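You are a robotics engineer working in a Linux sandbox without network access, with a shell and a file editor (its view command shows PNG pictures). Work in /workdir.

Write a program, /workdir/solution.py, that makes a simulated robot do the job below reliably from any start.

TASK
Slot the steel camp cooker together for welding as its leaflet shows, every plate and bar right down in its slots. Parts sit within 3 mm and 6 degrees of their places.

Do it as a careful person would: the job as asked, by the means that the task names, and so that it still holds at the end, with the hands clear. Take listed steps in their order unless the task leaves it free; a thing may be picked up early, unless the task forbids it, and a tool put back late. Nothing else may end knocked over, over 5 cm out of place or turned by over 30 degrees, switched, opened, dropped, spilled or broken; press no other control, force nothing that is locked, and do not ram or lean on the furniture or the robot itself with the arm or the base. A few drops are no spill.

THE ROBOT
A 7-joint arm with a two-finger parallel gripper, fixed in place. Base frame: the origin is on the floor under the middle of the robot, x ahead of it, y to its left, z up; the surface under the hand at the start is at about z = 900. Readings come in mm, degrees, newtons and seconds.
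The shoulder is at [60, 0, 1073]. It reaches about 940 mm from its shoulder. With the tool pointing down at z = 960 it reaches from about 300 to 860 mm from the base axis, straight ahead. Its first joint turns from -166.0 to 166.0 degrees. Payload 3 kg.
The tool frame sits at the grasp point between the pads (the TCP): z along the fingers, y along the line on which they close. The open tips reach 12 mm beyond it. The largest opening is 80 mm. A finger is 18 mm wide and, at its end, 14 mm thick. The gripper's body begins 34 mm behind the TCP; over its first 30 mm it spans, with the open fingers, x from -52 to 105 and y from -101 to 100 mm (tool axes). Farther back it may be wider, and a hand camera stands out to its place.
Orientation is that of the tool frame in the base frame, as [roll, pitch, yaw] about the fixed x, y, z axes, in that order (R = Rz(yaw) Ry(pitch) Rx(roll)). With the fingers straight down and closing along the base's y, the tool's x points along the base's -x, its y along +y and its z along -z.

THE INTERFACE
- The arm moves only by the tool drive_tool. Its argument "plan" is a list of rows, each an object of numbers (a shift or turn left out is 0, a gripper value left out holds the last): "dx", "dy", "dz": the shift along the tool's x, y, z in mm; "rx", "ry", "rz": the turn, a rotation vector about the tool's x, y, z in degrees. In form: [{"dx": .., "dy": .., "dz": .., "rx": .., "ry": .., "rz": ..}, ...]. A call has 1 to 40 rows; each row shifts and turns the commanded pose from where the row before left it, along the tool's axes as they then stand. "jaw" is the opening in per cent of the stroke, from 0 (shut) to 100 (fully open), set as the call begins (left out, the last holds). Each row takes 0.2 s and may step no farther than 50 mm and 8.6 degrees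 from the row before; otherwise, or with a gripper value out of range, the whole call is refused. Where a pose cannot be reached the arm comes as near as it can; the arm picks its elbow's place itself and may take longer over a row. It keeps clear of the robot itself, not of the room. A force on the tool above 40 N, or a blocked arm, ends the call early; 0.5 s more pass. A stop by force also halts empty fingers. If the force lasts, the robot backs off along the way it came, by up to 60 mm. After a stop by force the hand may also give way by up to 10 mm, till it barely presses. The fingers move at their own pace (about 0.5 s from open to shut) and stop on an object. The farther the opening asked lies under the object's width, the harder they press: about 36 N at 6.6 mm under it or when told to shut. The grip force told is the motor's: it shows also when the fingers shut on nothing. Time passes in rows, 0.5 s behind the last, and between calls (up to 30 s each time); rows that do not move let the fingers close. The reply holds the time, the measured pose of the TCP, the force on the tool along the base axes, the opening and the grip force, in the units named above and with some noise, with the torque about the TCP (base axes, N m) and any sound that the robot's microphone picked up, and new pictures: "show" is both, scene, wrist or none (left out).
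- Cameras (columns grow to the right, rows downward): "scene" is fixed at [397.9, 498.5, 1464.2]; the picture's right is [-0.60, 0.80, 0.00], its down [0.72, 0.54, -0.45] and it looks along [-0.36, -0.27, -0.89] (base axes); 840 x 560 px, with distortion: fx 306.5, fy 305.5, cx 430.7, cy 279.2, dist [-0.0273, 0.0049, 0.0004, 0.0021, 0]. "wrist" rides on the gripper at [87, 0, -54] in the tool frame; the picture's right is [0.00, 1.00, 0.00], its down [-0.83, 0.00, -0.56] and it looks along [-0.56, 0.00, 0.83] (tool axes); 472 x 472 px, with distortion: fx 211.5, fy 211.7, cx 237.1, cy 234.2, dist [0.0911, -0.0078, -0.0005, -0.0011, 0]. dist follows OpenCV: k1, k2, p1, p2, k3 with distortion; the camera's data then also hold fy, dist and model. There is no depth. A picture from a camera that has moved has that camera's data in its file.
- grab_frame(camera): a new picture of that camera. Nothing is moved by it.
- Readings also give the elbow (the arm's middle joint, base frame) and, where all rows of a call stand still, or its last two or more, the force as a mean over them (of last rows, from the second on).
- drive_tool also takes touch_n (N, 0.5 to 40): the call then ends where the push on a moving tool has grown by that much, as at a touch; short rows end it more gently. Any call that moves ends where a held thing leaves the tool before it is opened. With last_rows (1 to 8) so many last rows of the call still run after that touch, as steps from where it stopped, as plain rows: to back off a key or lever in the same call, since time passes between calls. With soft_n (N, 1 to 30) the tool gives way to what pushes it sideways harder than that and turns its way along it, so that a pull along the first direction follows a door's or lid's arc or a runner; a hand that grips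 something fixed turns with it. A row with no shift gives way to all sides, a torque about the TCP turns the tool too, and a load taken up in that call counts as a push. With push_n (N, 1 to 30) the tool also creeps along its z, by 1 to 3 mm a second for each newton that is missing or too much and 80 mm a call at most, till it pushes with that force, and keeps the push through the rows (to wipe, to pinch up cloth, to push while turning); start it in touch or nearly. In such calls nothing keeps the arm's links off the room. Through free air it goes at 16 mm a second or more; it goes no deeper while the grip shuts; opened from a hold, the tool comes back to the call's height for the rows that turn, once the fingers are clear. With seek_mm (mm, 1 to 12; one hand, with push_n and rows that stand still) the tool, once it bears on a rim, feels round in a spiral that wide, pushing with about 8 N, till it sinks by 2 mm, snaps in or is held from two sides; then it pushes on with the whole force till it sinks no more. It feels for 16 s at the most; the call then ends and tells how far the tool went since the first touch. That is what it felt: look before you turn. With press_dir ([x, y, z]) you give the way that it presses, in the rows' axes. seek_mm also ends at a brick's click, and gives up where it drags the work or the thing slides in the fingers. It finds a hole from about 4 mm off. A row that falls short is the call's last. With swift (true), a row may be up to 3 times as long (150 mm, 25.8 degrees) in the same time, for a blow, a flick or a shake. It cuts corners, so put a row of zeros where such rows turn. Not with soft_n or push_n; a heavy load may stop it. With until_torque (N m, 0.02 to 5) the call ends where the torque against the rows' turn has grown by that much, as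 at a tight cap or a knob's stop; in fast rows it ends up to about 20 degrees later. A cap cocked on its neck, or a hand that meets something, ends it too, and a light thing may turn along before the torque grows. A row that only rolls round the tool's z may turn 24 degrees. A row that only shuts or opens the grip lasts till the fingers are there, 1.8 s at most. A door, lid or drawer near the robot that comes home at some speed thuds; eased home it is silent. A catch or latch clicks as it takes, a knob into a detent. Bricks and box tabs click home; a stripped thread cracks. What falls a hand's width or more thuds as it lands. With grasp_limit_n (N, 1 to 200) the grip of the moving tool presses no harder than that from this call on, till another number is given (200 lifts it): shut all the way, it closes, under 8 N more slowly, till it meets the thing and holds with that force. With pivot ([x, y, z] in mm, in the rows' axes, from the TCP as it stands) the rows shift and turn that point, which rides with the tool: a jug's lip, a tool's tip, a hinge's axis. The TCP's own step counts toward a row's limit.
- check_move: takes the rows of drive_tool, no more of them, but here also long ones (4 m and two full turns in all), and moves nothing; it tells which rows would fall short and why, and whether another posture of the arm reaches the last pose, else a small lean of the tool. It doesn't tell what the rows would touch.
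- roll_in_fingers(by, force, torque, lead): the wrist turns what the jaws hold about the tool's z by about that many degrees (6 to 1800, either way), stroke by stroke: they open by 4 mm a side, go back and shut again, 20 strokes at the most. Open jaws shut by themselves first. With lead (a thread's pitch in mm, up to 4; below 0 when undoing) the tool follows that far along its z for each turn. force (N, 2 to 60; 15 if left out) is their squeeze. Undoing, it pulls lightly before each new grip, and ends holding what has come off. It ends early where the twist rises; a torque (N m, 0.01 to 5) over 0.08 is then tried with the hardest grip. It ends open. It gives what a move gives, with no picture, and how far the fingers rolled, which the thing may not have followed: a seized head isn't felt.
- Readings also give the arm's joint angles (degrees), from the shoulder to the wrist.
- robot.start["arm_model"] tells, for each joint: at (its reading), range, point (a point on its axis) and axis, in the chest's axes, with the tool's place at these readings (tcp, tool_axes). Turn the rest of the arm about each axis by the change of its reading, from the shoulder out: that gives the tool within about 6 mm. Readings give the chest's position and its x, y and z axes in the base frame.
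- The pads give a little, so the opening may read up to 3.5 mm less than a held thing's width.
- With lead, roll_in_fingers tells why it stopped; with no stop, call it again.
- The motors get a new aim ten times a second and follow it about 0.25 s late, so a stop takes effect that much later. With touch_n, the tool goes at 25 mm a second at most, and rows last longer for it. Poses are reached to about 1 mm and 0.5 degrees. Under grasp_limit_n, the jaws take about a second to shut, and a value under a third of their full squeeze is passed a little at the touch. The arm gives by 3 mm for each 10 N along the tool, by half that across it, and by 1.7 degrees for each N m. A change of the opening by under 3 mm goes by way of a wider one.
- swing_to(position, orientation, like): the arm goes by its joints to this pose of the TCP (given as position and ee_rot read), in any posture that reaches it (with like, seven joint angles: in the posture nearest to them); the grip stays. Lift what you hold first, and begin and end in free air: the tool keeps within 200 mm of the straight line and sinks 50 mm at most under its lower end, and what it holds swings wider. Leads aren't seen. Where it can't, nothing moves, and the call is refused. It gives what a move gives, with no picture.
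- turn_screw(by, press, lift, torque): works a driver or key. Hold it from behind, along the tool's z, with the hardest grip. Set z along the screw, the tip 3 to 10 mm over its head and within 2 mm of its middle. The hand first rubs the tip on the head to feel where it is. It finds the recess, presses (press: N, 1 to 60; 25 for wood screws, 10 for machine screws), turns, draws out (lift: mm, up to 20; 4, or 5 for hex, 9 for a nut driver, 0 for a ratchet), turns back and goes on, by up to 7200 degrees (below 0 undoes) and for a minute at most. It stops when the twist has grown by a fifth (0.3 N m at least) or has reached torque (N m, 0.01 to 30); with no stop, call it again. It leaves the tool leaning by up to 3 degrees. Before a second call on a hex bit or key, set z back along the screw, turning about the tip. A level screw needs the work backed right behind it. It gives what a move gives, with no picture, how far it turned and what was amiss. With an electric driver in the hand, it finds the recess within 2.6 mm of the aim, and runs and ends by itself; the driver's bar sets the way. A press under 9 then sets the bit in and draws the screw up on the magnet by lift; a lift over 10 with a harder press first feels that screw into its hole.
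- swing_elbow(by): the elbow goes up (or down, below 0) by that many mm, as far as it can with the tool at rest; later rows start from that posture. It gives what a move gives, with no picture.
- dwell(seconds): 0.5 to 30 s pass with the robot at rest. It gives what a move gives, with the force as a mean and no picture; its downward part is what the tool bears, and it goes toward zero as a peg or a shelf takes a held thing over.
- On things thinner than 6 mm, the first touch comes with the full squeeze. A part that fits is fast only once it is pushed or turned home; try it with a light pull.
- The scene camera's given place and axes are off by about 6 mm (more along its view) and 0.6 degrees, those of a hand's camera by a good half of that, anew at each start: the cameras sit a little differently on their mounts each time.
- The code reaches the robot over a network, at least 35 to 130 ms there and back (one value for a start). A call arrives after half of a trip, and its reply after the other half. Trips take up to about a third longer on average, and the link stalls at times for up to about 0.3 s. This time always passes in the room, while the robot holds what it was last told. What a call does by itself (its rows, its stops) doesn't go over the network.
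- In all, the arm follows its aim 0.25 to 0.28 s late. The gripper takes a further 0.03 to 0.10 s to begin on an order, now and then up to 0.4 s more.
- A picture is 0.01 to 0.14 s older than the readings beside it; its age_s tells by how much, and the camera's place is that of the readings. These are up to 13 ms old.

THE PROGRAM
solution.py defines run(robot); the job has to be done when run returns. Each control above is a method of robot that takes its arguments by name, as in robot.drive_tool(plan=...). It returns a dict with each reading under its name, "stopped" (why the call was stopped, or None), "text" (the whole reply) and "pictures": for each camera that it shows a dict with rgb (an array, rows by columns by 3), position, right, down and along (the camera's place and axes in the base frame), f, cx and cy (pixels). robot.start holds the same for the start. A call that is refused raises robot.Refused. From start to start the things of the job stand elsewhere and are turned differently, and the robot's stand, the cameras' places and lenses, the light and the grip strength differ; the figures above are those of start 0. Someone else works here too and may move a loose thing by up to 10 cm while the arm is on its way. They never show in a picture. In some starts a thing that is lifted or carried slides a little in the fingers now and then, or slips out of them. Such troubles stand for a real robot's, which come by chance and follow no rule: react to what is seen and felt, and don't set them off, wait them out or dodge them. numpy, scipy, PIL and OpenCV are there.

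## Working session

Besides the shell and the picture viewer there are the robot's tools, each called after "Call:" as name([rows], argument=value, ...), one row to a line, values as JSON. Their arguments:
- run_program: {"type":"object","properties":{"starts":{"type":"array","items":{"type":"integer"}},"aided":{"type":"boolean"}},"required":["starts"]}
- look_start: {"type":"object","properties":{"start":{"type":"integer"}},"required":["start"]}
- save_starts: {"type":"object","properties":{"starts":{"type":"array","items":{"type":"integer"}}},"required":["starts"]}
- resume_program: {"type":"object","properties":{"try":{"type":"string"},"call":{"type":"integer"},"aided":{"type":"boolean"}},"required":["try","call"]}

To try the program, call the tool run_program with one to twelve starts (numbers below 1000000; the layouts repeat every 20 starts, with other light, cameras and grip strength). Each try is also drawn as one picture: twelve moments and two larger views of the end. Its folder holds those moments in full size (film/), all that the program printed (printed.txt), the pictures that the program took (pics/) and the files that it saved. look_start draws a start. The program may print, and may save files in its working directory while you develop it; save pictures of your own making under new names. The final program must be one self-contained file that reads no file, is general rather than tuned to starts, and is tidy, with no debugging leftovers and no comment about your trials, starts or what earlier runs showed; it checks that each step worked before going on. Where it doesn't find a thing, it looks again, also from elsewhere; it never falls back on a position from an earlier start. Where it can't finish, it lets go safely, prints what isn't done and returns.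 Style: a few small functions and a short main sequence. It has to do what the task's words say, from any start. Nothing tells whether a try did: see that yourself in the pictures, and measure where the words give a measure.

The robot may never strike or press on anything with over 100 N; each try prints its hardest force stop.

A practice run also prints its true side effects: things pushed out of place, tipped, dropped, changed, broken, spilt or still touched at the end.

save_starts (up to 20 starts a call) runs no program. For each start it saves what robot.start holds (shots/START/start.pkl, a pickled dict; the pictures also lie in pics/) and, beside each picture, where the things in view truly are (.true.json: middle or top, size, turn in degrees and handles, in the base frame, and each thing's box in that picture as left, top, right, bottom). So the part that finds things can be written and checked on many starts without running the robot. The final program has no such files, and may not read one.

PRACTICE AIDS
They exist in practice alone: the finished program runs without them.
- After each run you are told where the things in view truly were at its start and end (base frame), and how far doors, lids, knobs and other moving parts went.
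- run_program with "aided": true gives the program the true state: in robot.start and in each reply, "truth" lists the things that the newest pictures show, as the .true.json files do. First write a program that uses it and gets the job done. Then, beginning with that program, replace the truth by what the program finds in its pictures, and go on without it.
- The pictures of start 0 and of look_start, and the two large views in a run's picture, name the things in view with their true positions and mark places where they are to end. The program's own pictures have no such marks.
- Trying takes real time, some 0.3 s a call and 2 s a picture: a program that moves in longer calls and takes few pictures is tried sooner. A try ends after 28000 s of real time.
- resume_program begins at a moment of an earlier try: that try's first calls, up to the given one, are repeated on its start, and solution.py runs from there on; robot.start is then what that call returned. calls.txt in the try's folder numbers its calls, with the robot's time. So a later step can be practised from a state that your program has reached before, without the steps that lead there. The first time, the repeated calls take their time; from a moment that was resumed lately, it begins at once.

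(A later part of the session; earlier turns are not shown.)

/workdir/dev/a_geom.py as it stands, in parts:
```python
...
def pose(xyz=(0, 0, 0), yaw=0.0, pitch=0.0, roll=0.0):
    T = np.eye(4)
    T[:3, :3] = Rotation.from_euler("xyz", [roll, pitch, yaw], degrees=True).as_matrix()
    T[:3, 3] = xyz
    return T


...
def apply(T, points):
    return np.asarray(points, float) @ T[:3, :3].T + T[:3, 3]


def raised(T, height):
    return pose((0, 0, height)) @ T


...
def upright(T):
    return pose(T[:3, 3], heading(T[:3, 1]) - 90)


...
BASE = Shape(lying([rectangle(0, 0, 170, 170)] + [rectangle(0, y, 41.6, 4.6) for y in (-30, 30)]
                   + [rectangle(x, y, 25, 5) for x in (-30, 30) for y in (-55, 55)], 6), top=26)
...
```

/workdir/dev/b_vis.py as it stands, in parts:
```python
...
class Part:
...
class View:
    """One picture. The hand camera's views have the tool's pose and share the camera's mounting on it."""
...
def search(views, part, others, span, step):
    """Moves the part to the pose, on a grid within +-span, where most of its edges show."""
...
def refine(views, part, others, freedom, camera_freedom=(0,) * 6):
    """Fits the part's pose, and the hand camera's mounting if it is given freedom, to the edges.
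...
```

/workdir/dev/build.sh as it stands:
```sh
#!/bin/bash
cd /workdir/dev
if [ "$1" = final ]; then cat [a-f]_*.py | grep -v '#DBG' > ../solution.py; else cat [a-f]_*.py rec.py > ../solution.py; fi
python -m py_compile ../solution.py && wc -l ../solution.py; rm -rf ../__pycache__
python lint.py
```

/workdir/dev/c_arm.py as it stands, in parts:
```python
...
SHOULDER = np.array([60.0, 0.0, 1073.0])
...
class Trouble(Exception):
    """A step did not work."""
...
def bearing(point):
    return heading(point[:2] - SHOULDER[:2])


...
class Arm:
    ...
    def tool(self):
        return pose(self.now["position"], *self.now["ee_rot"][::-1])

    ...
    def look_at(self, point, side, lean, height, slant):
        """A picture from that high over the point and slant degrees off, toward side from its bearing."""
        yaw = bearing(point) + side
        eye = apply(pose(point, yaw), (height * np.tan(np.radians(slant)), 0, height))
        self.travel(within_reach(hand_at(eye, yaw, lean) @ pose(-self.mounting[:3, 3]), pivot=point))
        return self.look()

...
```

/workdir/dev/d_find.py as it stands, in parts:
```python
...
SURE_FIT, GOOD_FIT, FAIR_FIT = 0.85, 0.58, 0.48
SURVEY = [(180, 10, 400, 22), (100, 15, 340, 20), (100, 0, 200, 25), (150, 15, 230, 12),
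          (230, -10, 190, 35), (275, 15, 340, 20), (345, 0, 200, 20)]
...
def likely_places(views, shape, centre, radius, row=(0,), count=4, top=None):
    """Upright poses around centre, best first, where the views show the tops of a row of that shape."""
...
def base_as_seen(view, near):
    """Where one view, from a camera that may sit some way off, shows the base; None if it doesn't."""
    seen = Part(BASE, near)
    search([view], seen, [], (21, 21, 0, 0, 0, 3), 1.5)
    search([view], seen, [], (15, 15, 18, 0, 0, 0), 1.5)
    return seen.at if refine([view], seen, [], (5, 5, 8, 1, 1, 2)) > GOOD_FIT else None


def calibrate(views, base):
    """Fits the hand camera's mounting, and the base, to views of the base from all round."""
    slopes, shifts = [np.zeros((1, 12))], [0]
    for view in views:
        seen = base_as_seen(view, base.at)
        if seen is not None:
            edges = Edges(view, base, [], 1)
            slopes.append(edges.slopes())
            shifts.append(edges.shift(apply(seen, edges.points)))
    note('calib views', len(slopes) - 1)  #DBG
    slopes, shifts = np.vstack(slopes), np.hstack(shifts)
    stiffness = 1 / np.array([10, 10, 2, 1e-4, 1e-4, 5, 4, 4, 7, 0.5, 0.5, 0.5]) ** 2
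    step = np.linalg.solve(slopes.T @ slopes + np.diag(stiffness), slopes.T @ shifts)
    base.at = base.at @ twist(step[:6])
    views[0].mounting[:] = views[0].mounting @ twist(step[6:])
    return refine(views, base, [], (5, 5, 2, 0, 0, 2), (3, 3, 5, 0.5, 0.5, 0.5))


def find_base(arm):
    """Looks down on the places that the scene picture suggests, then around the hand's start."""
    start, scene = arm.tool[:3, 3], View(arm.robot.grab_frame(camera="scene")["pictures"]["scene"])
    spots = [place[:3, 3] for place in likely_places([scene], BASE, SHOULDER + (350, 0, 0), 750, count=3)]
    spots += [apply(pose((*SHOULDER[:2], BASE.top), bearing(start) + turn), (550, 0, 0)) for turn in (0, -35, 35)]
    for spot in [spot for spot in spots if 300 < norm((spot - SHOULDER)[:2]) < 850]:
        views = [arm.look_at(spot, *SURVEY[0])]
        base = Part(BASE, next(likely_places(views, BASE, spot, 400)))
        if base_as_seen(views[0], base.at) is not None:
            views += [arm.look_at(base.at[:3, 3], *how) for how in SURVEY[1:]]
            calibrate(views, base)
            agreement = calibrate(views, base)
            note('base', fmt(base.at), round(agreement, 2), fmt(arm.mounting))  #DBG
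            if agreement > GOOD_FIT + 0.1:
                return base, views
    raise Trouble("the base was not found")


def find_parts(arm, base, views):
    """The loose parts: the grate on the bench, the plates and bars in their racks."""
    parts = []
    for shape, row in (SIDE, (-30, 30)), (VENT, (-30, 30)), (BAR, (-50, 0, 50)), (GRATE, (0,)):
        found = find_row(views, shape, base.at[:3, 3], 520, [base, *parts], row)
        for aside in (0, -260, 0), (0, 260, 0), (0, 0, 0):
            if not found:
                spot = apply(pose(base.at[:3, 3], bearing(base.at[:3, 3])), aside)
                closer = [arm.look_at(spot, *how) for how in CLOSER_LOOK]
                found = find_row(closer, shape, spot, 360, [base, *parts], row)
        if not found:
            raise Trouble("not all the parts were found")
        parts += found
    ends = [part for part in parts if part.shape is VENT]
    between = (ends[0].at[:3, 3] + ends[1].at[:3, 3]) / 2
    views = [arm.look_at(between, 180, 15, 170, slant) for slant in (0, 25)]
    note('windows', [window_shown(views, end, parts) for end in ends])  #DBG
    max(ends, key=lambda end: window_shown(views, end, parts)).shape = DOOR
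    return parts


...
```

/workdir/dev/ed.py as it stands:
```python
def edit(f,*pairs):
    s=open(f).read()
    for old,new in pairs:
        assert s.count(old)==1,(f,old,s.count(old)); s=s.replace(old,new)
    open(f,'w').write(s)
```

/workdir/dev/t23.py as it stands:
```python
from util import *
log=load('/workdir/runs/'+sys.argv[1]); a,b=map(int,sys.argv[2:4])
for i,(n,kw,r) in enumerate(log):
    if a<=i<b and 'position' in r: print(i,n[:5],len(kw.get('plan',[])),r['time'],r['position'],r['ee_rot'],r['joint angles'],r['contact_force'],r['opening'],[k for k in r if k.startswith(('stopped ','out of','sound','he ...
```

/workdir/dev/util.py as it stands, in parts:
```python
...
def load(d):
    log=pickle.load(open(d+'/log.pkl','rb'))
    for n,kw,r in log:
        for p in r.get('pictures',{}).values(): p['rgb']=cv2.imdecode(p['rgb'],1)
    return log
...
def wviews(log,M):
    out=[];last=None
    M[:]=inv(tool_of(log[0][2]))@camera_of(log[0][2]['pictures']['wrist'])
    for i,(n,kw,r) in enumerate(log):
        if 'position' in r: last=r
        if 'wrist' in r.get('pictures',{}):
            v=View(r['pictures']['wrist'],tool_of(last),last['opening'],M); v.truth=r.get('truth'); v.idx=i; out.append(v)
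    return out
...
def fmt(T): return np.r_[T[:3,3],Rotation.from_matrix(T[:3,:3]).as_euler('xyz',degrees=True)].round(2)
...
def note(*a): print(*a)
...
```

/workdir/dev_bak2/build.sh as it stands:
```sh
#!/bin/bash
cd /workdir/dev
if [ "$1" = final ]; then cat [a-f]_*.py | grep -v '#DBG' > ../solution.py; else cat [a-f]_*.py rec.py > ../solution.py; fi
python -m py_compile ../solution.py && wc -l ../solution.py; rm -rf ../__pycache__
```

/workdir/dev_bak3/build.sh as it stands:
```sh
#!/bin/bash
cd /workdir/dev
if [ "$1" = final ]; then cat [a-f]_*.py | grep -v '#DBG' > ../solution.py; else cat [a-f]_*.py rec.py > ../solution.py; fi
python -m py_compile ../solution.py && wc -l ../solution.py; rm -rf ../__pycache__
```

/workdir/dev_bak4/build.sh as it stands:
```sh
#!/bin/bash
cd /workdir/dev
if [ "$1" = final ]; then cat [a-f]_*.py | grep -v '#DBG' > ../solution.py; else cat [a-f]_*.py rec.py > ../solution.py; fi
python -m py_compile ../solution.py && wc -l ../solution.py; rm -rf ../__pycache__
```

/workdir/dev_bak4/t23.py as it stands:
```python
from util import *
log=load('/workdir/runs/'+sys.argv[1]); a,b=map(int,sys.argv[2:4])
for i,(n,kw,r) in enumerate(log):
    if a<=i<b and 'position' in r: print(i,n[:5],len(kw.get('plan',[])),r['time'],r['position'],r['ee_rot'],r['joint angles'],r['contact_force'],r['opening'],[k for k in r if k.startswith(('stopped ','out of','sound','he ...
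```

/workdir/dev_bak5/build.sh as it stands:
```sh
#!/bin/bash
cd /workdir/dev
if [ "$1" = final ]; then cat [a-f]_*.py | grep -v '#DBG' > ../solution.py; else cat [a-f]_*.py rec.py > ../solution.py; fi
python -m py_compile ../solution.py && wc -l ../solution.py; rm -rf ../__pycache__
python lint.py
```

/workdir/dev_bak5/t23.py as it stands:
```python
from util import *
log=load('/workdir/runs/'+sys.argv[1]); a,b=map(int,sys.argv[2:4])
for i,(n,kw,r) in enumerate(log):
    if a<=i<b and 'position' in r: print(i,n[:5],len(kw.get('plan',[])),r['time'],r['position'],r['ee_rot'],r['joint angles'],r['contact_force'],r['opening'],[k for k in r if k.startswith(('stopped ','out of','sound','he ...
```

Call:
run_program(starts=[102], aided=true)

```text
start 102: the program ran to its end; ended at 12 s after 8 calls; force stops 0; side effects: none; picture: runs/041_start102/film.png
truly, at the start (base frame, mm): cooker base middle [425.0, 438.0, 913.0], turned -137.0 degrees; fire grate middle [369.0, 170.0, 915.0], turned -3.0 degrees; side plate middle [161.0, 443.0, 960.0], turned -45.0 degrees; side plate middle [203.0, 486.0, 960.0], turned -45.0 degrees; door plate middle [245.0, 528.0, 954.0], turned -45.0 degrees; vent plate middle [288.0, 571.0, 954.0], turned -45.0 degrees; pot bar middle [496.0, 228.0, 919.0], turned -45.0 degrees; pot bar middle [532.0, 263.0, 919.0], turned -45.0 degrees; pot bar middle [567.0, 298.0, 919.0], turned -45.0 degrees; cooker leaflet middle [628.0, 635.0, 1220.0], turned -45.0 degrees
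truly, at the end (base frame, mm): cooker base middle [425.0, 438.0, 913.0], turned -137.0 degrees; fire grate middle [369.0, 170.0, 915.0], turned -3.0 degrees; side plate middle [161.0, 443.0, 960.0], turned -45.0 degrees; side plate middle [203.0, 486.0, 960.0], turned -45.0 degrees; door plate middle [245.0, 528.0, 954.0], turned -45.0 degrees; vent plate middle [288.0, 571.0, 954.0], turned -45.0 degrees; pot bar middle [496.0, 228.0, 919.0], turned -45.0 degrees; pot bar middle [532.0, 263.0, 919.0], turned -45.0 degrees; pot bar middle [567.0, 298.0, 919.0], turned -45.0 degrees
Stopped because the arm did not get there (out of reach). Not done: grate, first side plate, second side plate, vent plate, door plate, first pot bar, second pot bar, third pot bar.
```

```bash
cd /workdir/dev; cat ../runs/041_start102/notes.txt; python t23.py 041_start102 0 9; python - <<'EOF'
from util import *
log=load('/workdir/runs/041_start102')
for n,kw,r in log[2:5]:
    print(n,{k:v for k,v in kw.items() if k!='plan'},{k:v for k,v in r.items() if k.startswith('out of')})
EOF
sed -n 1,48p util.py | cut -c1-170 | head -24
```

```text
  split swing
  split swing
  STOP None [ -30.8  212.7 1278.  -179.7    0.2  -89.2] [0.1  0.1  0.3  0.   0.01 0.03]
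  STOP None [ -30.7  212.8 1277.9 -179.8    0.1  -89.3] [-0.1  -0.1   0.    0.02  0.    0.01]
0 start 0 0.0 [239.5, 505.9, 1199.1] [-180.0, 0.0, -180.0] [70.1, -4.7, 0.4, 105.2, 0.0, 79.5, 70.5] [-1.2, -0.4, 0.7] 80.0 [] ['scene', 'wrist']
2 drive 1 6.3 [239.3, 505.9, 1199.1] [-180.0, 0.0, -180.0] [70.1, -4.7, 0.4, 105.2, 0.0, 79.5, 70.5] [-0.2, -0.3, -0.3] 80.0 [] []
3 swing 0 8.3 [34.7, 282.9, 1259.3] [179.9, 0.1, -120.2] [91.7, -47.8, 2.0, 132.1, 1.5, 95.5, 33.4] [-0.7, 0.1, 0.3] 80.0 [] []
4 drive 10 11.3 [-30.8, 212.7, 1278.0] [-179.7, 0.2, -89.2] [154.5, -61.0, -18.0, 131.7, -16.7, 107.5, 49.7] [0.1, 0.1, 0.3] 80.0 ['out of reach, approached as far as the arm can'] []
5 drive 7 12.0 [-30.7, 212.8, 1277.9] [-179.8, 0.1, -89.3] [154.5, -61.0, -18.0, 131.7, -16.7, 107.5, 49.7] [-0.1, -0.1, 0.0] 80.0 ['out of reach, approached as far as the arm can'] []
drive_tool {} {}
swing_to {'position': [34.61128336580832, 283.4408908806684, 1258.9972593800312], 'orientation': [179.99999999999997, 0.0, -120.19877334479975], 'like': [95.11850809114269, 15.0, 0.0, 90.0, 0.0, 75.0, 35.31728143594245]} {}
drive_tool {} {'out of reach, approached as far as the arm can': "row 6 (row 6: the arm would meet the robot's body; short by 18.0 mm and 6.0 degrees)"}
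import pickle,glob,sys,time,os
for f in sorted(glob.glob('/workdir/dev/[a-f]_*.py')): exec(compile(open(f).read(),f,'exec'))
def load(d):
    log=pickle.load(open(d+'/log.pkl','rb'))
    for n,kw,r in log:
        for p in r.get('pictures',{}).values(): p['rgb']=cv2.imdecode(p['rgb'],1)
    return log
def tool_of(r): return pose(r['position'],*r['ee_rot'][::-1])
def wviews(log,M):
    out=[];last=None
    M[:]=inv(tool_of(log[0][2]))@camera_of(log[0][2]['pictures']['wrist'])
    for i,(n,kw,r) in enumerate(log):
        if 'position' in r: last=r
        if 'wrist' in r.get('pictures',{}):
            v=View(r['pictures']['wrist'],tool_of(last),last['opening'],M); v.truth=r.get('truth'); v.idx=i; out.append(v)
    return out
SH={'cooker base':BASE,'fire grate':GRATE,'side plate':SIDE,'door plate':DOOR,'vent plate':VENT,'pot bar':BAR}
def true_parts(truth):
    return [Part(SH[t['name']],pose((*t['centre'][:2],t['foot_top_z'][1]),t['yaw']+90*(t['name'] in('cooker base','fire grate')))) for t in truth if t['name'] in SH]
def draw(view,parts,f=2,hand=True,gain=1.0):
    im=cv2.resize(np.clip(view.rgb*gain,0,255).astype(np.uint8)[...,::-1],None,fx=f,fy=f,interpolation=cv2.INTER_CUBIC)
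    for p in list(parts)+(view.hand if hand else []):
        P=apply(p.at,p.shape.points); s=view.sees(P,parts)
        for u in view.project(P[s]):
```

View /workdir/runs/040_start102/pics/001_scene.png

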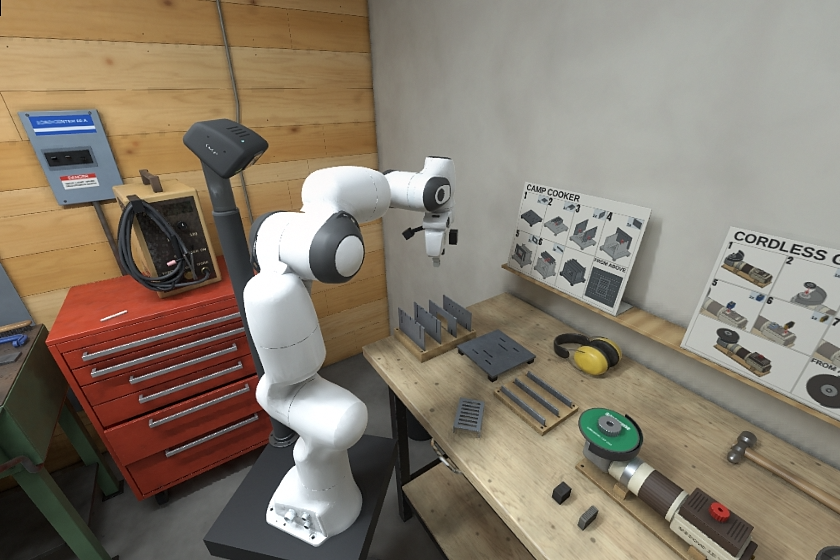

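```bash
cd /workdir/dev; cat > t36.py <<'EOF'
from util import *
import json
true={}
for d in glob.glob('/workdir/shots/*'):
    for f in glob.glob(d+'/pics/*.true.json'):
        T=json.load(open(f)); T=T if isinstance(T,list) else T.get('things',[])
        for t in T:
            if t['name']=='cooker base': true[int(d.split('/')[-1])%20]=np.array(t.get('centre',t.get('middle')))
seen=set()
for d in sorted(glob.glob('/workdir/shots/*/start.pkl')):
    s=int(d.split('/')[-2]); st=pickle.load(open(d,'rb'))
    scene=View(st['pictures']['scene']); start=np.array(st['position']); b=true[s%20]
    old=[int(norm(p[:2,3]-b[:2])) for p in likely_places([scene], BASE, SHOULDER + (350, 0, 0), 750, count=3)]
    new=[int(norm(p[:2,3]-b[:2])) for p in likely_places([scene], BASE, start, 600, count=3)]
    if old[0]>40 or new[0]>40 or s<20: print(s,int(norm(start[:2]-b[:2])),int(bearing(b)-bearing(start)),old,new)
EOF
echo ok
```

```text
ok
```

Call:
save_starts(starts=[102,70,71,72,73,74,75,76,77,78,79,80,81,82,83,84,85,86,87,88])

```text
shots/102: start.pkl, pics/000_scene.true.json, pics/000_wrist.true.json
shots/70: start.pkl, pics/000_scene.true.json, pics/000_wrist.true.json
shots/71: start.pkl, pics/000_scene.true.json, pics/000_wrist.true.json
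shots/72: start.pkl, pics/000_scene.true.json, pics/000_wrist.true.json
shots/73: start.pkl, pics/000_scene.true.json, pics/000_wrist.true.json
shots/74: start.pkl, pics/000_scene.true.json, pics/000_wrist.true.json
shots/75: start.pkl, pics/000_scene.true.json, pics/000_wrist.true.json
shots/76: start.pkl, pics/000_scene.true.json, pics/000_wrist.true.json
shots/77: start.pkl, pics/000_scene.true.json, pics/000_wrist.true.json
shots/78: start.pkl, pics/000_scene.true.json, pics/000_wrist.true.json
shots/79: start.pkl, pics/000_scene.true.json, pics/000_wrist.true.json
shots/80: start.pkl, pics/000_scene.true.json, pics/000_wrist.true.json
shots/81: start.pkl, pics/000_scene.true.json, pics/000_wrist.true.json
shots/82: start.pkl, pics/000_scene.true.json, pics/000_wrist.true.json
shots/83: start.pkl, pics/000_scene.true.json, pics/000_wrist.true.json
shots/84: start.pkl, pics/000_scene.true.json, pics/000_wrist.true.json
shots/85: start.pkl, pics/000_scene.true.json, pics/000_wrist.true.json
shots/86: start.pkl, pics/000_scene.true.json, pics/000_wrist.true.json
shots/87: start.pkl, pics/000_scene.true.json, pics/000_wrist.true.json
shots/88: start.pkl, pics/000_scene.true.json, pics/000_wrist.true.json
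```

```bash
cd /workdir/dev; python t36.py | sort -n
```

```text
0 257 -28 [6, 191, 205] [6, 192, 205]
1 274 -29 [2, 200, 223] [4, 386, 201]
2 166 -15 [4, 194, 204] [6, 195, 203]
3 278 -29 [4, 182, 220] [5, 180, 221]
4 486 50 [12, 306, 203] [11, 306, 618]
5 413 -36 [6, 211, 280] [4, 212, 278]
6 326 -14 [12, 205, 284] [12, 204, 284]
7 155 6 [11, 573, 192] [10, 572, 191]
8 511 -45 [2, 191, 169] [3, 191, 169]
9 87 6 [8, 210, 388] [9, 203, 388]
10 277 -31 [4, 202, 230] [3, 202, 231]
11 352 -35 [12, 677, 382] [12, 381, 199]
12 152 15 [5, 238, 205] [5, 239, 566]
13 71 -4 [7, 198, 674] [6, 197, 672]
14 323 -36 [9, 244, 178] [9, 244, 178]
15 499 -48 [10, 279, 800] [10, 279, 800]
16 257 -24 [6, 715, 203] [4, 219, 205]
17 360 46 [16, 217, 717] [15, 181, 716]
18 302 -29 [5, 256, 209] [5, 257, 180]
19 194 0 [6, 197, 217] [7, 197, 215]
102 197 -20 [765, 194, 545] [766, 194, 798]
```

```bash
cd /workdir/dev; python - <<'EOF'
s=open('t36.py').read()
s=s[:s.index("    old=")]+'''    t0=time.time(); out=[]
    for p in likely_places([scene], BASE, SHOULDER + (350, 0, 0), 750, count=8):
        seen = Part(BASE, p)
        search([scene], seen, [], (21, 21, 0, 0, 0, 3), 1.5)
        search([scene], seen, [], (15, 15, 18, 0, 0, 0), 1.5)
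        out.append((norm(p[:2,3]-b[:2])<40,round(float(refine([scene], seen, [], (5, 5, 8, 1, 1, 2))),2)))
    print(s,[(i,a) for i,(t,a) in enumerate(out) if t],max(a for t,a in out if not t),end=' | ')
print(time.time()-t0)
'''
open('t37.py','w').write(s)
EOF
python t37.py
```

```text
0 [(0, 0.89)] 0.69 | 1 [(0, 0.92)] 0.7 | 10 [(0, 0.88)] 0.65 | 102 [(7, 0.91)] 0.7 | 11 [(0, 0.88)] 0.65 | 12 [(0, 0.76)] 0.67 | 13 [(0, 0.85)] 0.63 | 14 [(0, 0.96)] 0.73 | 15 [(0, 0.83)] 0.6 | 16 [(0, 0.9)] 0.73 | 17 [(0, 0.86)] 0.67 | 18 [(0, 0.93)] 0.6 | 19 [(0, 0.94)] 0.66 | 2 [(0, 0.87)] 0.63 | 3 [(0, 0.89)] 0.66 | 4 [(0, 0.73)] 0.72 | 5 [(0, 0.9)] 0.6 | 6 [(0, 0.88)] 0.66 | 7 [(0, 0.93)] 0.72 | 70 [(0, 0.83)] 0.67 | 71 [(0, 0.92)] 0.55 | 72 [(0, 0.93)] 0.64 | 73 [(0, 0.92)] 0.64 | 74 [(0, 0.92)] 0.62 | 75 [(0, 0.75)] 0.65 | 76 [(0, 0.66)] 0.65 | 77 [(0, 0.92)] 0.72 | 78 [(0, 0.95)] 0.65 | 79 [(0, 0.91)] 0.62 | 8 [(0, 0.69)] 0.49 | 80 [(0, 0.91)] 0.55 | 81 [(0, 0.9)] 0.64 | 82 [(0, 0.84)] 0.62 | 83 [(0, 0.93)] 0.69 | 84 [(0, 0.88)] 0.64 | 85 [(0, 0.73)] 0.57 | 86 [(0, 0.77)] 0.7 | 87 [(0, 0.91)] 0.69 | 88 [(0, 0.87)] 0.68 | 9 [(0, 0.88)] 0.55 | 4.928020477294922
```

```bash
cd /workdir/dev; python - <<'EOF'
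from ed import edit
s=open('d_find.py').read()
a=s.index('def find_base'); b=s.index('def find_parts')
s=s[:a]+'''def base_candidates(view, centre, radius, count):
    """The places within the arm's range where one view may show the base, best first."""
    fits = [base_as_seen(view, place) for place in likely_places([view], BASE, centre, radius, count=count)
            if 350 < norm(place[:2, 3] - SHOULDER[:2]) < 850]
    ranked = sorted(enumerate(fits), key=lambda item: 0.02 * item[0] - item[1][0])
    return [place for _, (agreement, place) in ranked if agreement > GOOD_FIT]


def base_near(arm, spot):
    """Looks down on the spot, and from all round on the base that it sees there. Returns the base and the views."""
    views = [arm.look_at(spot, *SURVEY[0])]
    for place in base_candidates(views[0], spot, 400, 3)[:1]:
        base = Part(BASE, upright(raised(place, BASE.top - place[2, 3])))
        views += [arm.look_at(base.at[:3, 3], *how) for how in SURVEY[1:]]
        calibrate(views, base)
        agreement = calibrate(views, base)
        note('base', fmt(base.at), round(agreement, 2), fmt(arm.mounting))  #DBG
        if agreement > GOOD_FIT + 0.1:
            return base, views
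    raise Trouble("it is not there")


def find_base(arm):
    """Looks at the place that the scene picture suggests, then around the hand's start, then at less likely places."""
    start, scene = arm.tool[:3, 3], View(arm.robot.grab_frame(camera="scene")["pictures"]["scene"])
    seen = [place[:3, 3] for place in base_candidates(scene, SHOULDER + (350, 0, 0), 750, 10)]
    around = [apply(pose((*SHOULDER[:2], BASE.top), bearing(start) + turn), (550, 0, 0)) for turn in (0, -35, 35)]
    for spot in seen[:1] + around + seen[1:3]:
        try:
            return base_near(arm, spot)
        except Trouble as trouble:
            print(f"looking for the base: {trouble}")
    raise Trouble("the base was not found")


'''+s[b:]
s=s.replace('''    fits = [base_as_seen(view, place) for place in likely_places([view], BASE, centre, radius, count=count)
            if 350 < norm(place[:2, 3] - SHOULDER[:2]) < 850]
    ranked = sorted(enumerate(fits), key=lambda item: 0.02 * item[0] - item[1][0])
    return [place for _, (agreement, place) in ranked if agreement > GOOD_FIT]
''','''    found = []
    for rank, place in enumerate(likely_places([view], BASE, centre, radius, count=count)):
        agreement, _ = base_as_seen(view, place)
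        if agreement > GOOD_FIT and 350 < norm(place[:2, 3] - SHOULDER[:2]) < 850:
            found.append((agreement - 0.02 * rank, place))
    return [place for _, place in sorted(found, key=lambda candidate: -candidate[0])]
''').replace("Part(BASE, upright(raised(place, BASE.top - place[2, 3])))","Part(BASE, place)")
open('d_find.py','w').write(s)
edit('d_find.py',
('''"""Where one view, from a camera that may sit some way off, shows the base; None if it doesn't."""''','''"""How well and where one view, from a camera that may sit some way off, shows the base."""'''),
("    return seen.at if refine([view], seen, [], (5, 5, 8, 1, 1, 2)) > GOOD_FIT else None\n","    return refine([view], seen, [], (5, 5, 8, 1, 1, 2)), seen.at\n"),
("""        seen = base_as_seen(view, base.at)
        if seen is not None:
""","""        agreement, seen = base_as_seen(view, base.at)
        if agreement > GOOD_FIT:
"""))
EOF
./build.sh; cat > t38.py <<'EOF'
from util import *
bad=n=0
for d in sorted(glob.glob('/workdir/runs/0[123][1678]_start*/log.pkl')):
    d=os.path.dirname(d)
    try: line=[l for l in open(d+'/notes.txt') if l.startswith('base [')][-1]
    except Exception: continue
    b=np.array(line[6:].split()[:2],float)
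    log=pickle.load(open(d+'/log.pkl','rb'))[:8]
    for _,kw,r in log:
        for p in r.get('pictures',{}).values(): p['rgb']=cv2.imdecode(p['rgb'],1)
    v=wviews(log,np.eye(4))[1]
    c=base_candidates(v,b,400,3); s=base_candidates(View(log[1][2]['pictures']['scene']),SHOULDER+(350,0,0),750,10); n+=1
    e=[int(norm(x[0][:2,3]-b)) if x else -1 for x in (c,s)]
    if max(e)>30 or min(e)<0: print(d,e)
print(n,'checked')
EOF
python t38.py
```

```text
1173 ../solution.py
unused true_parts
60 checked
```

Call:
run_program(starts=[102,100,101,106,108], aided=true)

```text
start 102: the program ran to its end; ended at 640 s after 340 calls; force stops 0; side effects: none; picture: runs/043_start102/film.png
truly, at the start (base frame, mm): cooker base middle [425.0, 438.0, 913.0], turned -137.0 degrees; fire grate middle [369.0, 170.0, 915.0], turned -3.0 degrees; side plate middle [161.0, 443.0, 960.0], turned -45.0 degrees; side plate middle [203.0, 486.0, 960.0], turned -45.0 degrees; door plate middle [245.0, 528.0, 954.0], turned -45.0 degrees; vent plate middle [288.0, 571.0, 954.0], turned -45.0 degrees; pot bar middle [496.0, 228.0, 919.0], turned -45.0 degrees; pot bar middle [532.0, 263.0, 919.0], turned -45.0 degrees; pot bar middle [567.0, 298.0, 919.0], turned -45.0 degrees; cooker leaflet middle [628.0, 635.0, 1220.0], turned -45.0 degrees
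truly, at the end (base frame, mm): cooker base middle [425.0, 438.0, 913.0], turned -137.0 degrees; fire grate middle [425.0, 438.0, 934.0], turned 42.0 degrees; side plate middle [384.0, 401.0, 971.0], turned -47.0 degrees; side plate middle [466.0, 475.0, 971.0], turned -47.0 degrees; door plate middle [463.0, 398.0, 976.0], turned -137.0 degrees; vent plate middle [388.0, 479.0, 976.0], turned -138.0 degrees; pot bar middle [405.0, 460.0, 1024.0], turned -138.0 degrees; pot bar middle [426.0, 438.0, 1024.0], turned -138.0 degrees; pot bar middle [446.0, 416.0, 1024.0], turned -138.0 degrees; cooker leaflet middle [628.0, 635.0, 1220.0], turned -45.0 degrees; ear defenders middle [686.0, 474.0, 941.0], turned 45.0 degrees
truly, parts that move: left workbench drawer slides from 0 (shut) to 415 (open) mm: 0 at the start, 0 to 0 on the way, 0 at the end
The cooker is slotted together.

start 100: the program ran to its end; ended at 800 s after 416 calls; force stops 0; side effects: none; picture: runs/043_start100/film.png
truly, at the start (base frame, mm): cooker base middle [437.0, 383.0, 913.0], turned 128.0 degrees; fire grate middle [424.0, 135.0, 915.0], turned -142.0 degrees; side plate middle [196.0, 408.0, 960.0], turned -45.0 degrees; side plate middle [238.0, 450.0, 960.0], turned -45.0 degrees; door plate middle [281.0, 493.0, 954.0], turned -45.0 degrees; vent plate middle [323.0, 535.0, 954.0], turned -45.0 degrees; pot bar middle [532.0, 192.0, 919.0], turned -45.0 degrees; pot bar middle [567.0, 228.0, 919.0], turned -45.0 degrees; pot bar middle [602.0, 263.0, 919.0], turned -45.0 degrees; knurled lock nut middle [691.0, 62.0, 1021.0], turned -45.0 degrees; new grinding disc middle [691.0, 62.0, 1011.0], turned -45.0 degrees; burnt brush block middle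 [602.0, -27.0, 914.0], turned -45.0 degrees; clogged dust filter middle [645.0, -69.0, 914.0], turned -45.0 degrees
truly, at the end (base frame, mm): cooker base middle [437.0, 383.0, 913.0], turned 128.0 degrees; fire grate middle [437.0, 382.0, 934.0], turned -52.0 degrees; side plate middle [404.0, 426.0, 971.0], turned -142.0 degrees; side plate middle [472.0, 339.0, 971.0], turned -142.0 degrees; door plate middle [394.0, 348.0, 976.0], turned 128.0 degrees; vent plate middle [481.0, 416.0, 976.0], turned -52.0 degrees; pot bar middle [461.0, 401.0, 1024.0], turned -52.0 degrees; pot bar middle [438.0, 382.0, 1024.0], turned -52.0 degrees; pot bar middle [414.0, 364.0, 1024.0], turned -52.0 degrees; cooker leaflet middle [664.0, 606.0, 1220.0], turned -46.0 degrees; ear defenders middle [721.0, 438.0, 941.0], turned 45.0 degrees
truly, parts that move: left workbench drawer slides from 0 (shut) to 415 (open) mm: 0 at the start, 0 to 0 on the way, 0 at the end
grate: it is no longer where it was
grate: it is no longer where it was
third pot bar: the arm did not get there (stopped in row 8: the held thing left the tool; the commanded pose is now the measured one)
The cooker is slotted together.

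start 101: the program ran to its end; ended at 684 s after 357 calls; force stops 0; side effects: none; picture: runs/043_start101/film.png
truly, at the start (base frame, mm): cooker base middle [396.0, 414.0, 913.0], turned 53.0 degrees; fire grate middle [641.0, 188.0, 915.0], turned 121.0 degrees; side plate middle [267.0, 549.0, 960.0], turned -45.0 degrees; side plate middle [309.0, 592.0, 960.0], turned -45.0 degrees; door plate middle [352.0, 634.0, 954.0], turned -45.0 degrees; vent plate middle [394.0, 677.0, 954.0], turned -45.0 degrees; pot bar middle [603.0, 334.0, 919.0], turned -45.0 degrees; pot bar middle [638.0, 369.0, 919.0], turned -45.0 degrees; pot bar middle [673.0, 404.0, 919.0], turned -45.0 degrees
truly, at the end (base frame, mm): cooker base middle [396.0, 414.0, 913.0], turned 53.0 degrees; fire grate middle [396.0, 414.0, 934.0], turned -127.0 degrees; side plate middle [429.0, 458.0, 971.0], turned -36.0 degrees; side plate middle [363.0, 369.0, 971.0], turned -36.0 degrees; door plate middle [352.0, 446.0, 976.0], turned -127.0 degrees; vent plate middle [441.0, 381.0, 976.0], turned -127.0 degrees; pot bar middle [420.0, 396.0, 1024.0], turned -127.0 degrees; pot bar middle [396.0, 413.0, 1024.0], turned -127.0 degrees; pot bar middle [372.0, 431.0, 1024.0], turned -127.0 degrees; cooker leaflet middle [743.0, 740.0, 1220.0], turned -44.0 degrees
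second pot bar: it is not in the fingers
The cooker is slotted together.

start 106: the program ran to its end; ended at 622 s after 331 calls; force stops 0; side effects: none; picture: runs/043_start106/film.png
truly, at the start (base frame, mm): cooker base middle [564.0, 498.0, 913.0], turned -40.0 degrees; fire grate middle [663.0, 194.0, 915.0], turned 174.0 degrees; side plate middle [337.0, 549.0, 960.0], turned -45.0 degrees; side plate middle [380.0, 592.0, 960.0], turned -45.0 degrees; door plate middle [422.0, 634.0, 954.0], turned -45.0 degrees; vent plate middle [465.0, 677.0, 954.0], turned -45.0 degrees; pot bar middle [673.0, 334.0, 919.0], turned -45.0 degrees; pot bar middle [709.0, 369.0, 919.0], turned -45.0 degrees; pot bar middle [744.0, 404.0, 919.0], turned -45.0 degrees; burnt brush block middle [744.0, 114.0, 914.0], turned -45.0 degrees; clogged dust filter middle [786.0, 72.0, 914.0], turned -45.0 degrees
truly, at the end (base frame, mm): cooker base middle [564.0, 498.0, 913.0], turned -40.0 degrees; fire grate middle [564.0, 498.0, 934.0], turned 140.0 degrees; side plate middle [522.0, 533.0, 971.0], turned -130.0 degrees; side plate middle [606.0, 462.0, 971.0], turned -130.0 degrees; door plate middle [528.0, 456.0, 976.0], turned -40.0 degrees; vent plate middle [599.0, 540.0, 976.0], turned 140.0 degrees; pot bar middle [583.0, 521.0, 1024.0], turned -40.0 degrees; pot bar middle [564.0, 498.0, 1024.0], turned -40.0 degrees; pot bar middle [544.0, 475.0, 1024.0], turned -40.0 degrees; ear defenders middle [863.0, 580.0, 941.0], turned 45.0 degrees
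The cooker is slotted together.

start 108: the program ran to its end; ended at 1011 s after 537 calls; force stops 0; side effects: none; picture: runs/043_start108/film.png
truly, at the start (base frame, mm): cooker base middle [524.0, 536.0, 913.0], turned 41.0 degrees; fire grate middle [413.0, 431.0, 915.0], turned 50.0 degrees; side plate middle [302.0, 585.0, 960.0], turned -45.0 degrees; side plate middle [344.0, 627.0, 960.0], turned -45.0 degrees; door plate middle [387.0, 670.0, 954.0], turned -45.0 degrees; vent plate middle [429.0, 712.0, 954.0], turned -45.0 degrees; pot bar middle [638.0, 369.0, 919.0], turned -45.0 degrees; pot bar middle [673.0, 404.0, 919.0], turned -45.0 degrees; pot bar middle [709.0, 440.0, 919.0], turned -45.0 degrees
truly, at the end (base frame, mm): cooker base middle [523.0, 535.0, 913.0], turned 42.0 degrees; fire grate middle [524.0, 535.0, 934.0], turned -138.0 degrees; side plate middle [482.0, 499.0, 971.0], turned -49.0 degrees; side plate middle [564.0, 571.0, 971.0], turned -49.0 degrees; door plate middle [560.0, 493.0, 976.0], turned -139.0 degrees; vent plate middle [487.0, 576.0, 976.0], turned -139.0 degrees; pot bar middle [503.0, 557.0, 1024.0], turned -139.0 degrees; pot bar middle [523.0, 535.0, 1024.0], turned -139.0 degrees; pot bar middle [543.0, 513.0, 1024.0], turned -138.0 degrees; cooker leaflet middle [770.0, 777.0, 1220.0], turned -45.0 degrees; ear defenders middle [827.0, 615.0, 941.0], turned 45.0 degrees
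grate: it does not look seated
vent plate: the arm did not get there (stopped in row 7: the held thing left the tool; the commanded pose is now the measured one)
vent plate: the base seems to have moved
first pot bar: the arm did not get there (the held thing left the tool; the commanded pose is now the measured one)
The cooker is slotted together.
```

```bash
cd /workdir/dev; grep -n -B5 "TROUBLE" ../runs/043_start108/notes.txt | cut -c1-170 | head -24; for d in ../runs/0{16,21,38,40,43}_start*; do g=$(grep -h "not in the fingers\|left the tool\|stopped on its way" $d/printed.txt | cut -d: -f1 | tr '\n' ','); [ -n "$g" ] && echo "$(basename $d) $g"; done; ls -d ../runs/0{16,21,38,40,43}_start* | wc -l
```

```text
43-  STOP stopped in row 7: the force on the tool changed by as much as  [510.  550.9 947.  180.  -20.3 -48.5] [-0.4  -0.1  -1.6   0.03 -0.01 -0.02]
44-  down [ 3.5  -0.54  3.25 -0.    0.09  0.1 ] [-0.49 -0.39  0.27]
45-  press [ 2.97 -1.36  2.67 -0.09  0.29  0.16] [-1.84 -0.4   6.11]
46- let go [525.47 532.61 953.19  -0.09   0.39 -48.53] [-0.98 -1.04  3.08 -0.07 -0.17 -0.03]
47- placed [-1.83  0.5   4.12  0.75  4.84  0.39] 0.73
48:TROUBLE it does not look seated 110
--
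124- pick fit [ 429.49  711.45 1005.79    0.08    0.01  135.12] 0.99
125- pick fit [ 429.26  711.46 1005.79    0.08    0.01  135.  ] 0.97
126- pick fit [ 429.43  711.4  1005.76    0.08    0.01  134.95] 0.94
127- closed [-0.46  0.36 -0.53  0.14  0.21 -0.07] [-0.29  0.32  0.14  0.03 -0.02  0.02] 4.0
128-  STOP stopped in row 7: the held thing left the tool; the commanded  [ 430.7  709.5 1115.2  171.8  -22.7  138.1] [-1.3  -0.4   1.   -0.06 -0.05 -0.03]
129:TROUBLE the arm did not get there (stopped in row 7: the held thing left the tool; the commanded pose is now the measured one) 266
--
137-  split swing
138-  split swing
139-  split swing
140- in hand [-0.33  0.28  0.34  0.    0.    0.01] 1.01 true (array([ 0.16, -0.19, -1.98]), 0) 3.8 305
141- base moved [-0.22  2.05  0.   -0.    0.    0.22] 0.9
142:TROUBLE the base seems to have moved 305
--
173- closed [-0.33 -0.15  0.65 -0.02 -0.12 -0.26] [-0.5  -0.26  0.33 -0.04  0.03 -0.05] 3.6
174-  STOP stopped in row 7: the force on the tool changed by as much as  [ 646.5  378.1  947.2 -179.9    0.2  -45.1] [-0.3  -0.3  -0.2   0.07  0.04 -0.01]
175- let go [646.73 377.87 947.35  -0.1   -0.08 134.9 ] [-0.3  -0.3  -0.2   0.07  0.04 -0.01]
016_start27 first pot bar,
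016_start38 first pot bar,
016_start44 second side plate,
021_start47 first pot bar,
021_start48 grate,
021_start50 door plate,
038_start48 grate,
038_start63 grate,grate,vent plate,
040_start100 grate,first pot bar,
040_start101 first side plate,
040_start108 third pot bar,
043_start100 third pot bar,
043_start101 second pot bar,
043_start108 vent plate,first pot bar,
45
```

```bash
cd /workdir/dev; sed -n 20,43p ../runs/043_start108/notes.txt | cut -c1-150;  sed -n 49,70p ../runs/043_start108/notes.txt | cut -c1-150; grep "^base" ../runs/043_start108/notes.txt; grep -c probe ../runs/0{38,43}_*/notes.txt | tr '\n' ' '
```

```text
  at 4 [-0.18  0.02 13.5   0.   -0.01  0.3 ] [ 0.09  0.29 -1.87  0.08  0.02  0.04]
  STOP stopped in row 12: the force on the tool changed by as much as [508.7 553.5 949.3 180.  -20.3 -48.4] [-1.2   1.   -2.2   0.01  0.04 -0.03]
  down [ 0.69  0.24  5.55 -0.    0.09  0.2 ] [-1.29  0.71 -0.33]
  probe 0 0 [-0.01  0.39  4.93 -0.    0.39  0.3 ] [-1.41  0.44  4.63]
  probe 0 -1 [ 0.34  0.03  4.97 -0.    0.29  0.4 ] [-0.1   1.12  5.15]
  probe 0 -2 [ 0.16 -0.48  5.07 -0.    0.29  0.4 ] [3.32 3.03 4.61]
  probe 0 -3 [ 0.16 -0.48  5.07 -0.    0.29  0.4 ] [4.22 4.04 4.48]
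  probe 0 -4 [ 0.29 -1.39  5.07 -0.    0.29  0.4 ] [5.56 5.14 4.41]
  probe 0 -3 [ 0.47 -1.7   5.84 -0.    0.59  0.3 ] [2.93 2.37 6.83]
  probe 0 -2 [ 0.26 -1.58  4.53 -0.    0.39  0.3 ] [2.12 2.17 3.97]
  probe 0 -1 [ 0.15 -1.54  4.47 -0.09  0.29  0.16] [-0.94 -0.56  4.79]
  probe 0 0 [ 0.31 -0.53  4.55 -0.    0.09  0.1 ] [-1.49 -1.01  3.86]
  probe 0 1 [ 0.23 -0.48  4.55 -0.09  0.09  0.16] [-3.49 -3.07  4.8 ]
  probe 0 2 [ 0.2  -0.46  4.6  -0.19 -0.01  0.13] [-6.07 -4.85  5.31]
  probe 2.5 0 [ 3.2  -0.38  4.65 -0.    0.09  0.2 ] [-0.39 -0.79  3.61]
  probe 2.5 -1 [ 3.25 -1.04  4.45 -0.    0.09  0.3 ] [0.67 0.07 4.72]
  probe 2.5 -2 [ 3.17 -1.47  4.4   0.   -0.01  0.3 ] [1.86 0.98 6.09]
  probe 2.5 -3 [ 3.17 -1.47  4.5   0.   -0.01  0.3 ] [2.95 2.25 4.3 ]
  probe 2.5 -4 [ 3.17 -1.47  4.5   0.   -0.01  0.3 ] [5.26 4.55 5.65]
  probe 2.5 -3 [ 2.53 -3.32  6.57 -0.    0.29  0.2 ] [-1.06 -1.62  6.35]
  probe 2.5 -2 [ 2.19 -1.74  3.71 -0.    0.19  0.3 ] [0.96 1.99 3.41]
  probe 2.5 -1 [ 2.61 -1.05  3.75 -0.    0.09  0.2 ] [-1.32 -0.02  4.34]
  probe 2.5 0 [ 2.47 -0.62  3.91 -0.09  0.19  0.16] [-1.86 -1.38  2.8 ]
  STOP stopped in row 7: the force on the tool changed by as much as  [510.  550.9 947.  180.  -20.3 -48.5] [-0.4  -0.1  -1.6   0.03 -0.01 -0.02]
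 placed [-2.73  1.37  4.2  -0.12  5.89  0.06] 0.9
  askew [(0.91, [525.0, 533.0, 955.0, 0.0, -6.0, -49.0])]
 found False [525.06 532.54 955.02   0.1   -6.24 -48.59]
 plan 93.44665724165733 [ 24.     0.    -7.32 180.   -14.     0.  ]
 pick fit [524.65 533.53 955.65   0.09  -6.2  -48.59] 0.9
 pick fit [524.98 533.41 956.12   0.08  -6.19 -48.66] 0.86
 pick fit [524.9  533.57 956.11   0.07  -6.15 -48.65] 0.78
 closed [-0.3  -0.37  0.11 -0.08  0.15  0.03] [-0.32 -0.11  0.2  -0.01 -0.03  0.05] 62.9
 in hand [-0.23  0.27 -0.01  0.01  0.1   0.01] 0.9 true (array([ 0.13, -0.13, -1.64]), 0) 62.9 146
 base moved [0.54 0.95 0.   0.   0.   0.05] 0.61
  at 4 [-0.34  0.13 12.97 -0.1  -0.25 -0.03] [-0.01 -0.23 -1.82 -0.02  0.01  0.  ]
  STOP stopped in row 14: the force on the tool changed by as much as [539.2 517.6 943.8 180.  -14.3 -48.6] [-0.6  -0.8  -0.5   0.04  0.08 -0.02]
  down [-0.64 -0.7   0.66 -0.   -0.05 -0.  ] [-0.59 -0.57  1.32]
  press [-0.76 -0.7   0.38  0.    0.25 -0.  ] [-3.39 -3.51  7.33]
 let go [523.24 535.45 951.01   0.29   0.15 -48.63] [ 0.17 -0.73  2.33 -0.02  0.21 -0.01]
 placed [ 0.52  0.41  0.38  0.05 -0.13  0.17] 0.81
first side plate call 157 t 292.0
 plan 0.11799912451816329 [  0.   0. -24. 180.   0. 180.]
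 pick fit [ 302.22  584.77 1017.05   -0.03   -0.01  135.  ] 0.95
 pick fit [ 302.33  584.9  1017.2    -0.12    0.    134.94] 0.99
 pick fit [ 302.25  584.9  1017.1    -0.02   -0.02  135.03] 0.93
 closed [-0.45  0.18 -0.1  -0.02 -0.18  0.03] [ 0.02 -0.12 -0.1  -0.02  0.03  0.02] 3.8
base [524.31 535.55 927.57  -0.    -0.   131.4 ] 0.85 [ 85.17   1.67 -56.58 -33.96   0.44  89.79]
../runs/038_start28/notes.txt:11 ../runs/038_start48/notes.txt:8 ../runs/038_start61/notes.txt:3 ../runs/038_start62/notes.txt:1 ../runs/038_start63/notes.txt:5 ../runs/038_start64/notes.txt:16 ../runs/038_start65/notes.txt:10 ../runs/038_start66/notes.txt:1 ../runs/043_start100/notes.txt:1 ../runs/043_start101/notes.txt:1 ../runs/043_start102/notes.txt:3 ../runs/043_start106/notes.txt:2 ../runs/043_start108/notes.txt:45 
```

```bash
cd /workdir/dev && ./build.sh final && wc -l ../solution.py && awk 'length>120' ../solution.py | head; grep -n "DBG\|note(\|rec\.\|open(\|pickle\|truth" ../solution.py | head -20; python -c "import ast;ast.parse(open('/workdir/solution.py').read());print('ok')"
```

```text
1113 ../solution.py
1113 ../solution.py
ok
```

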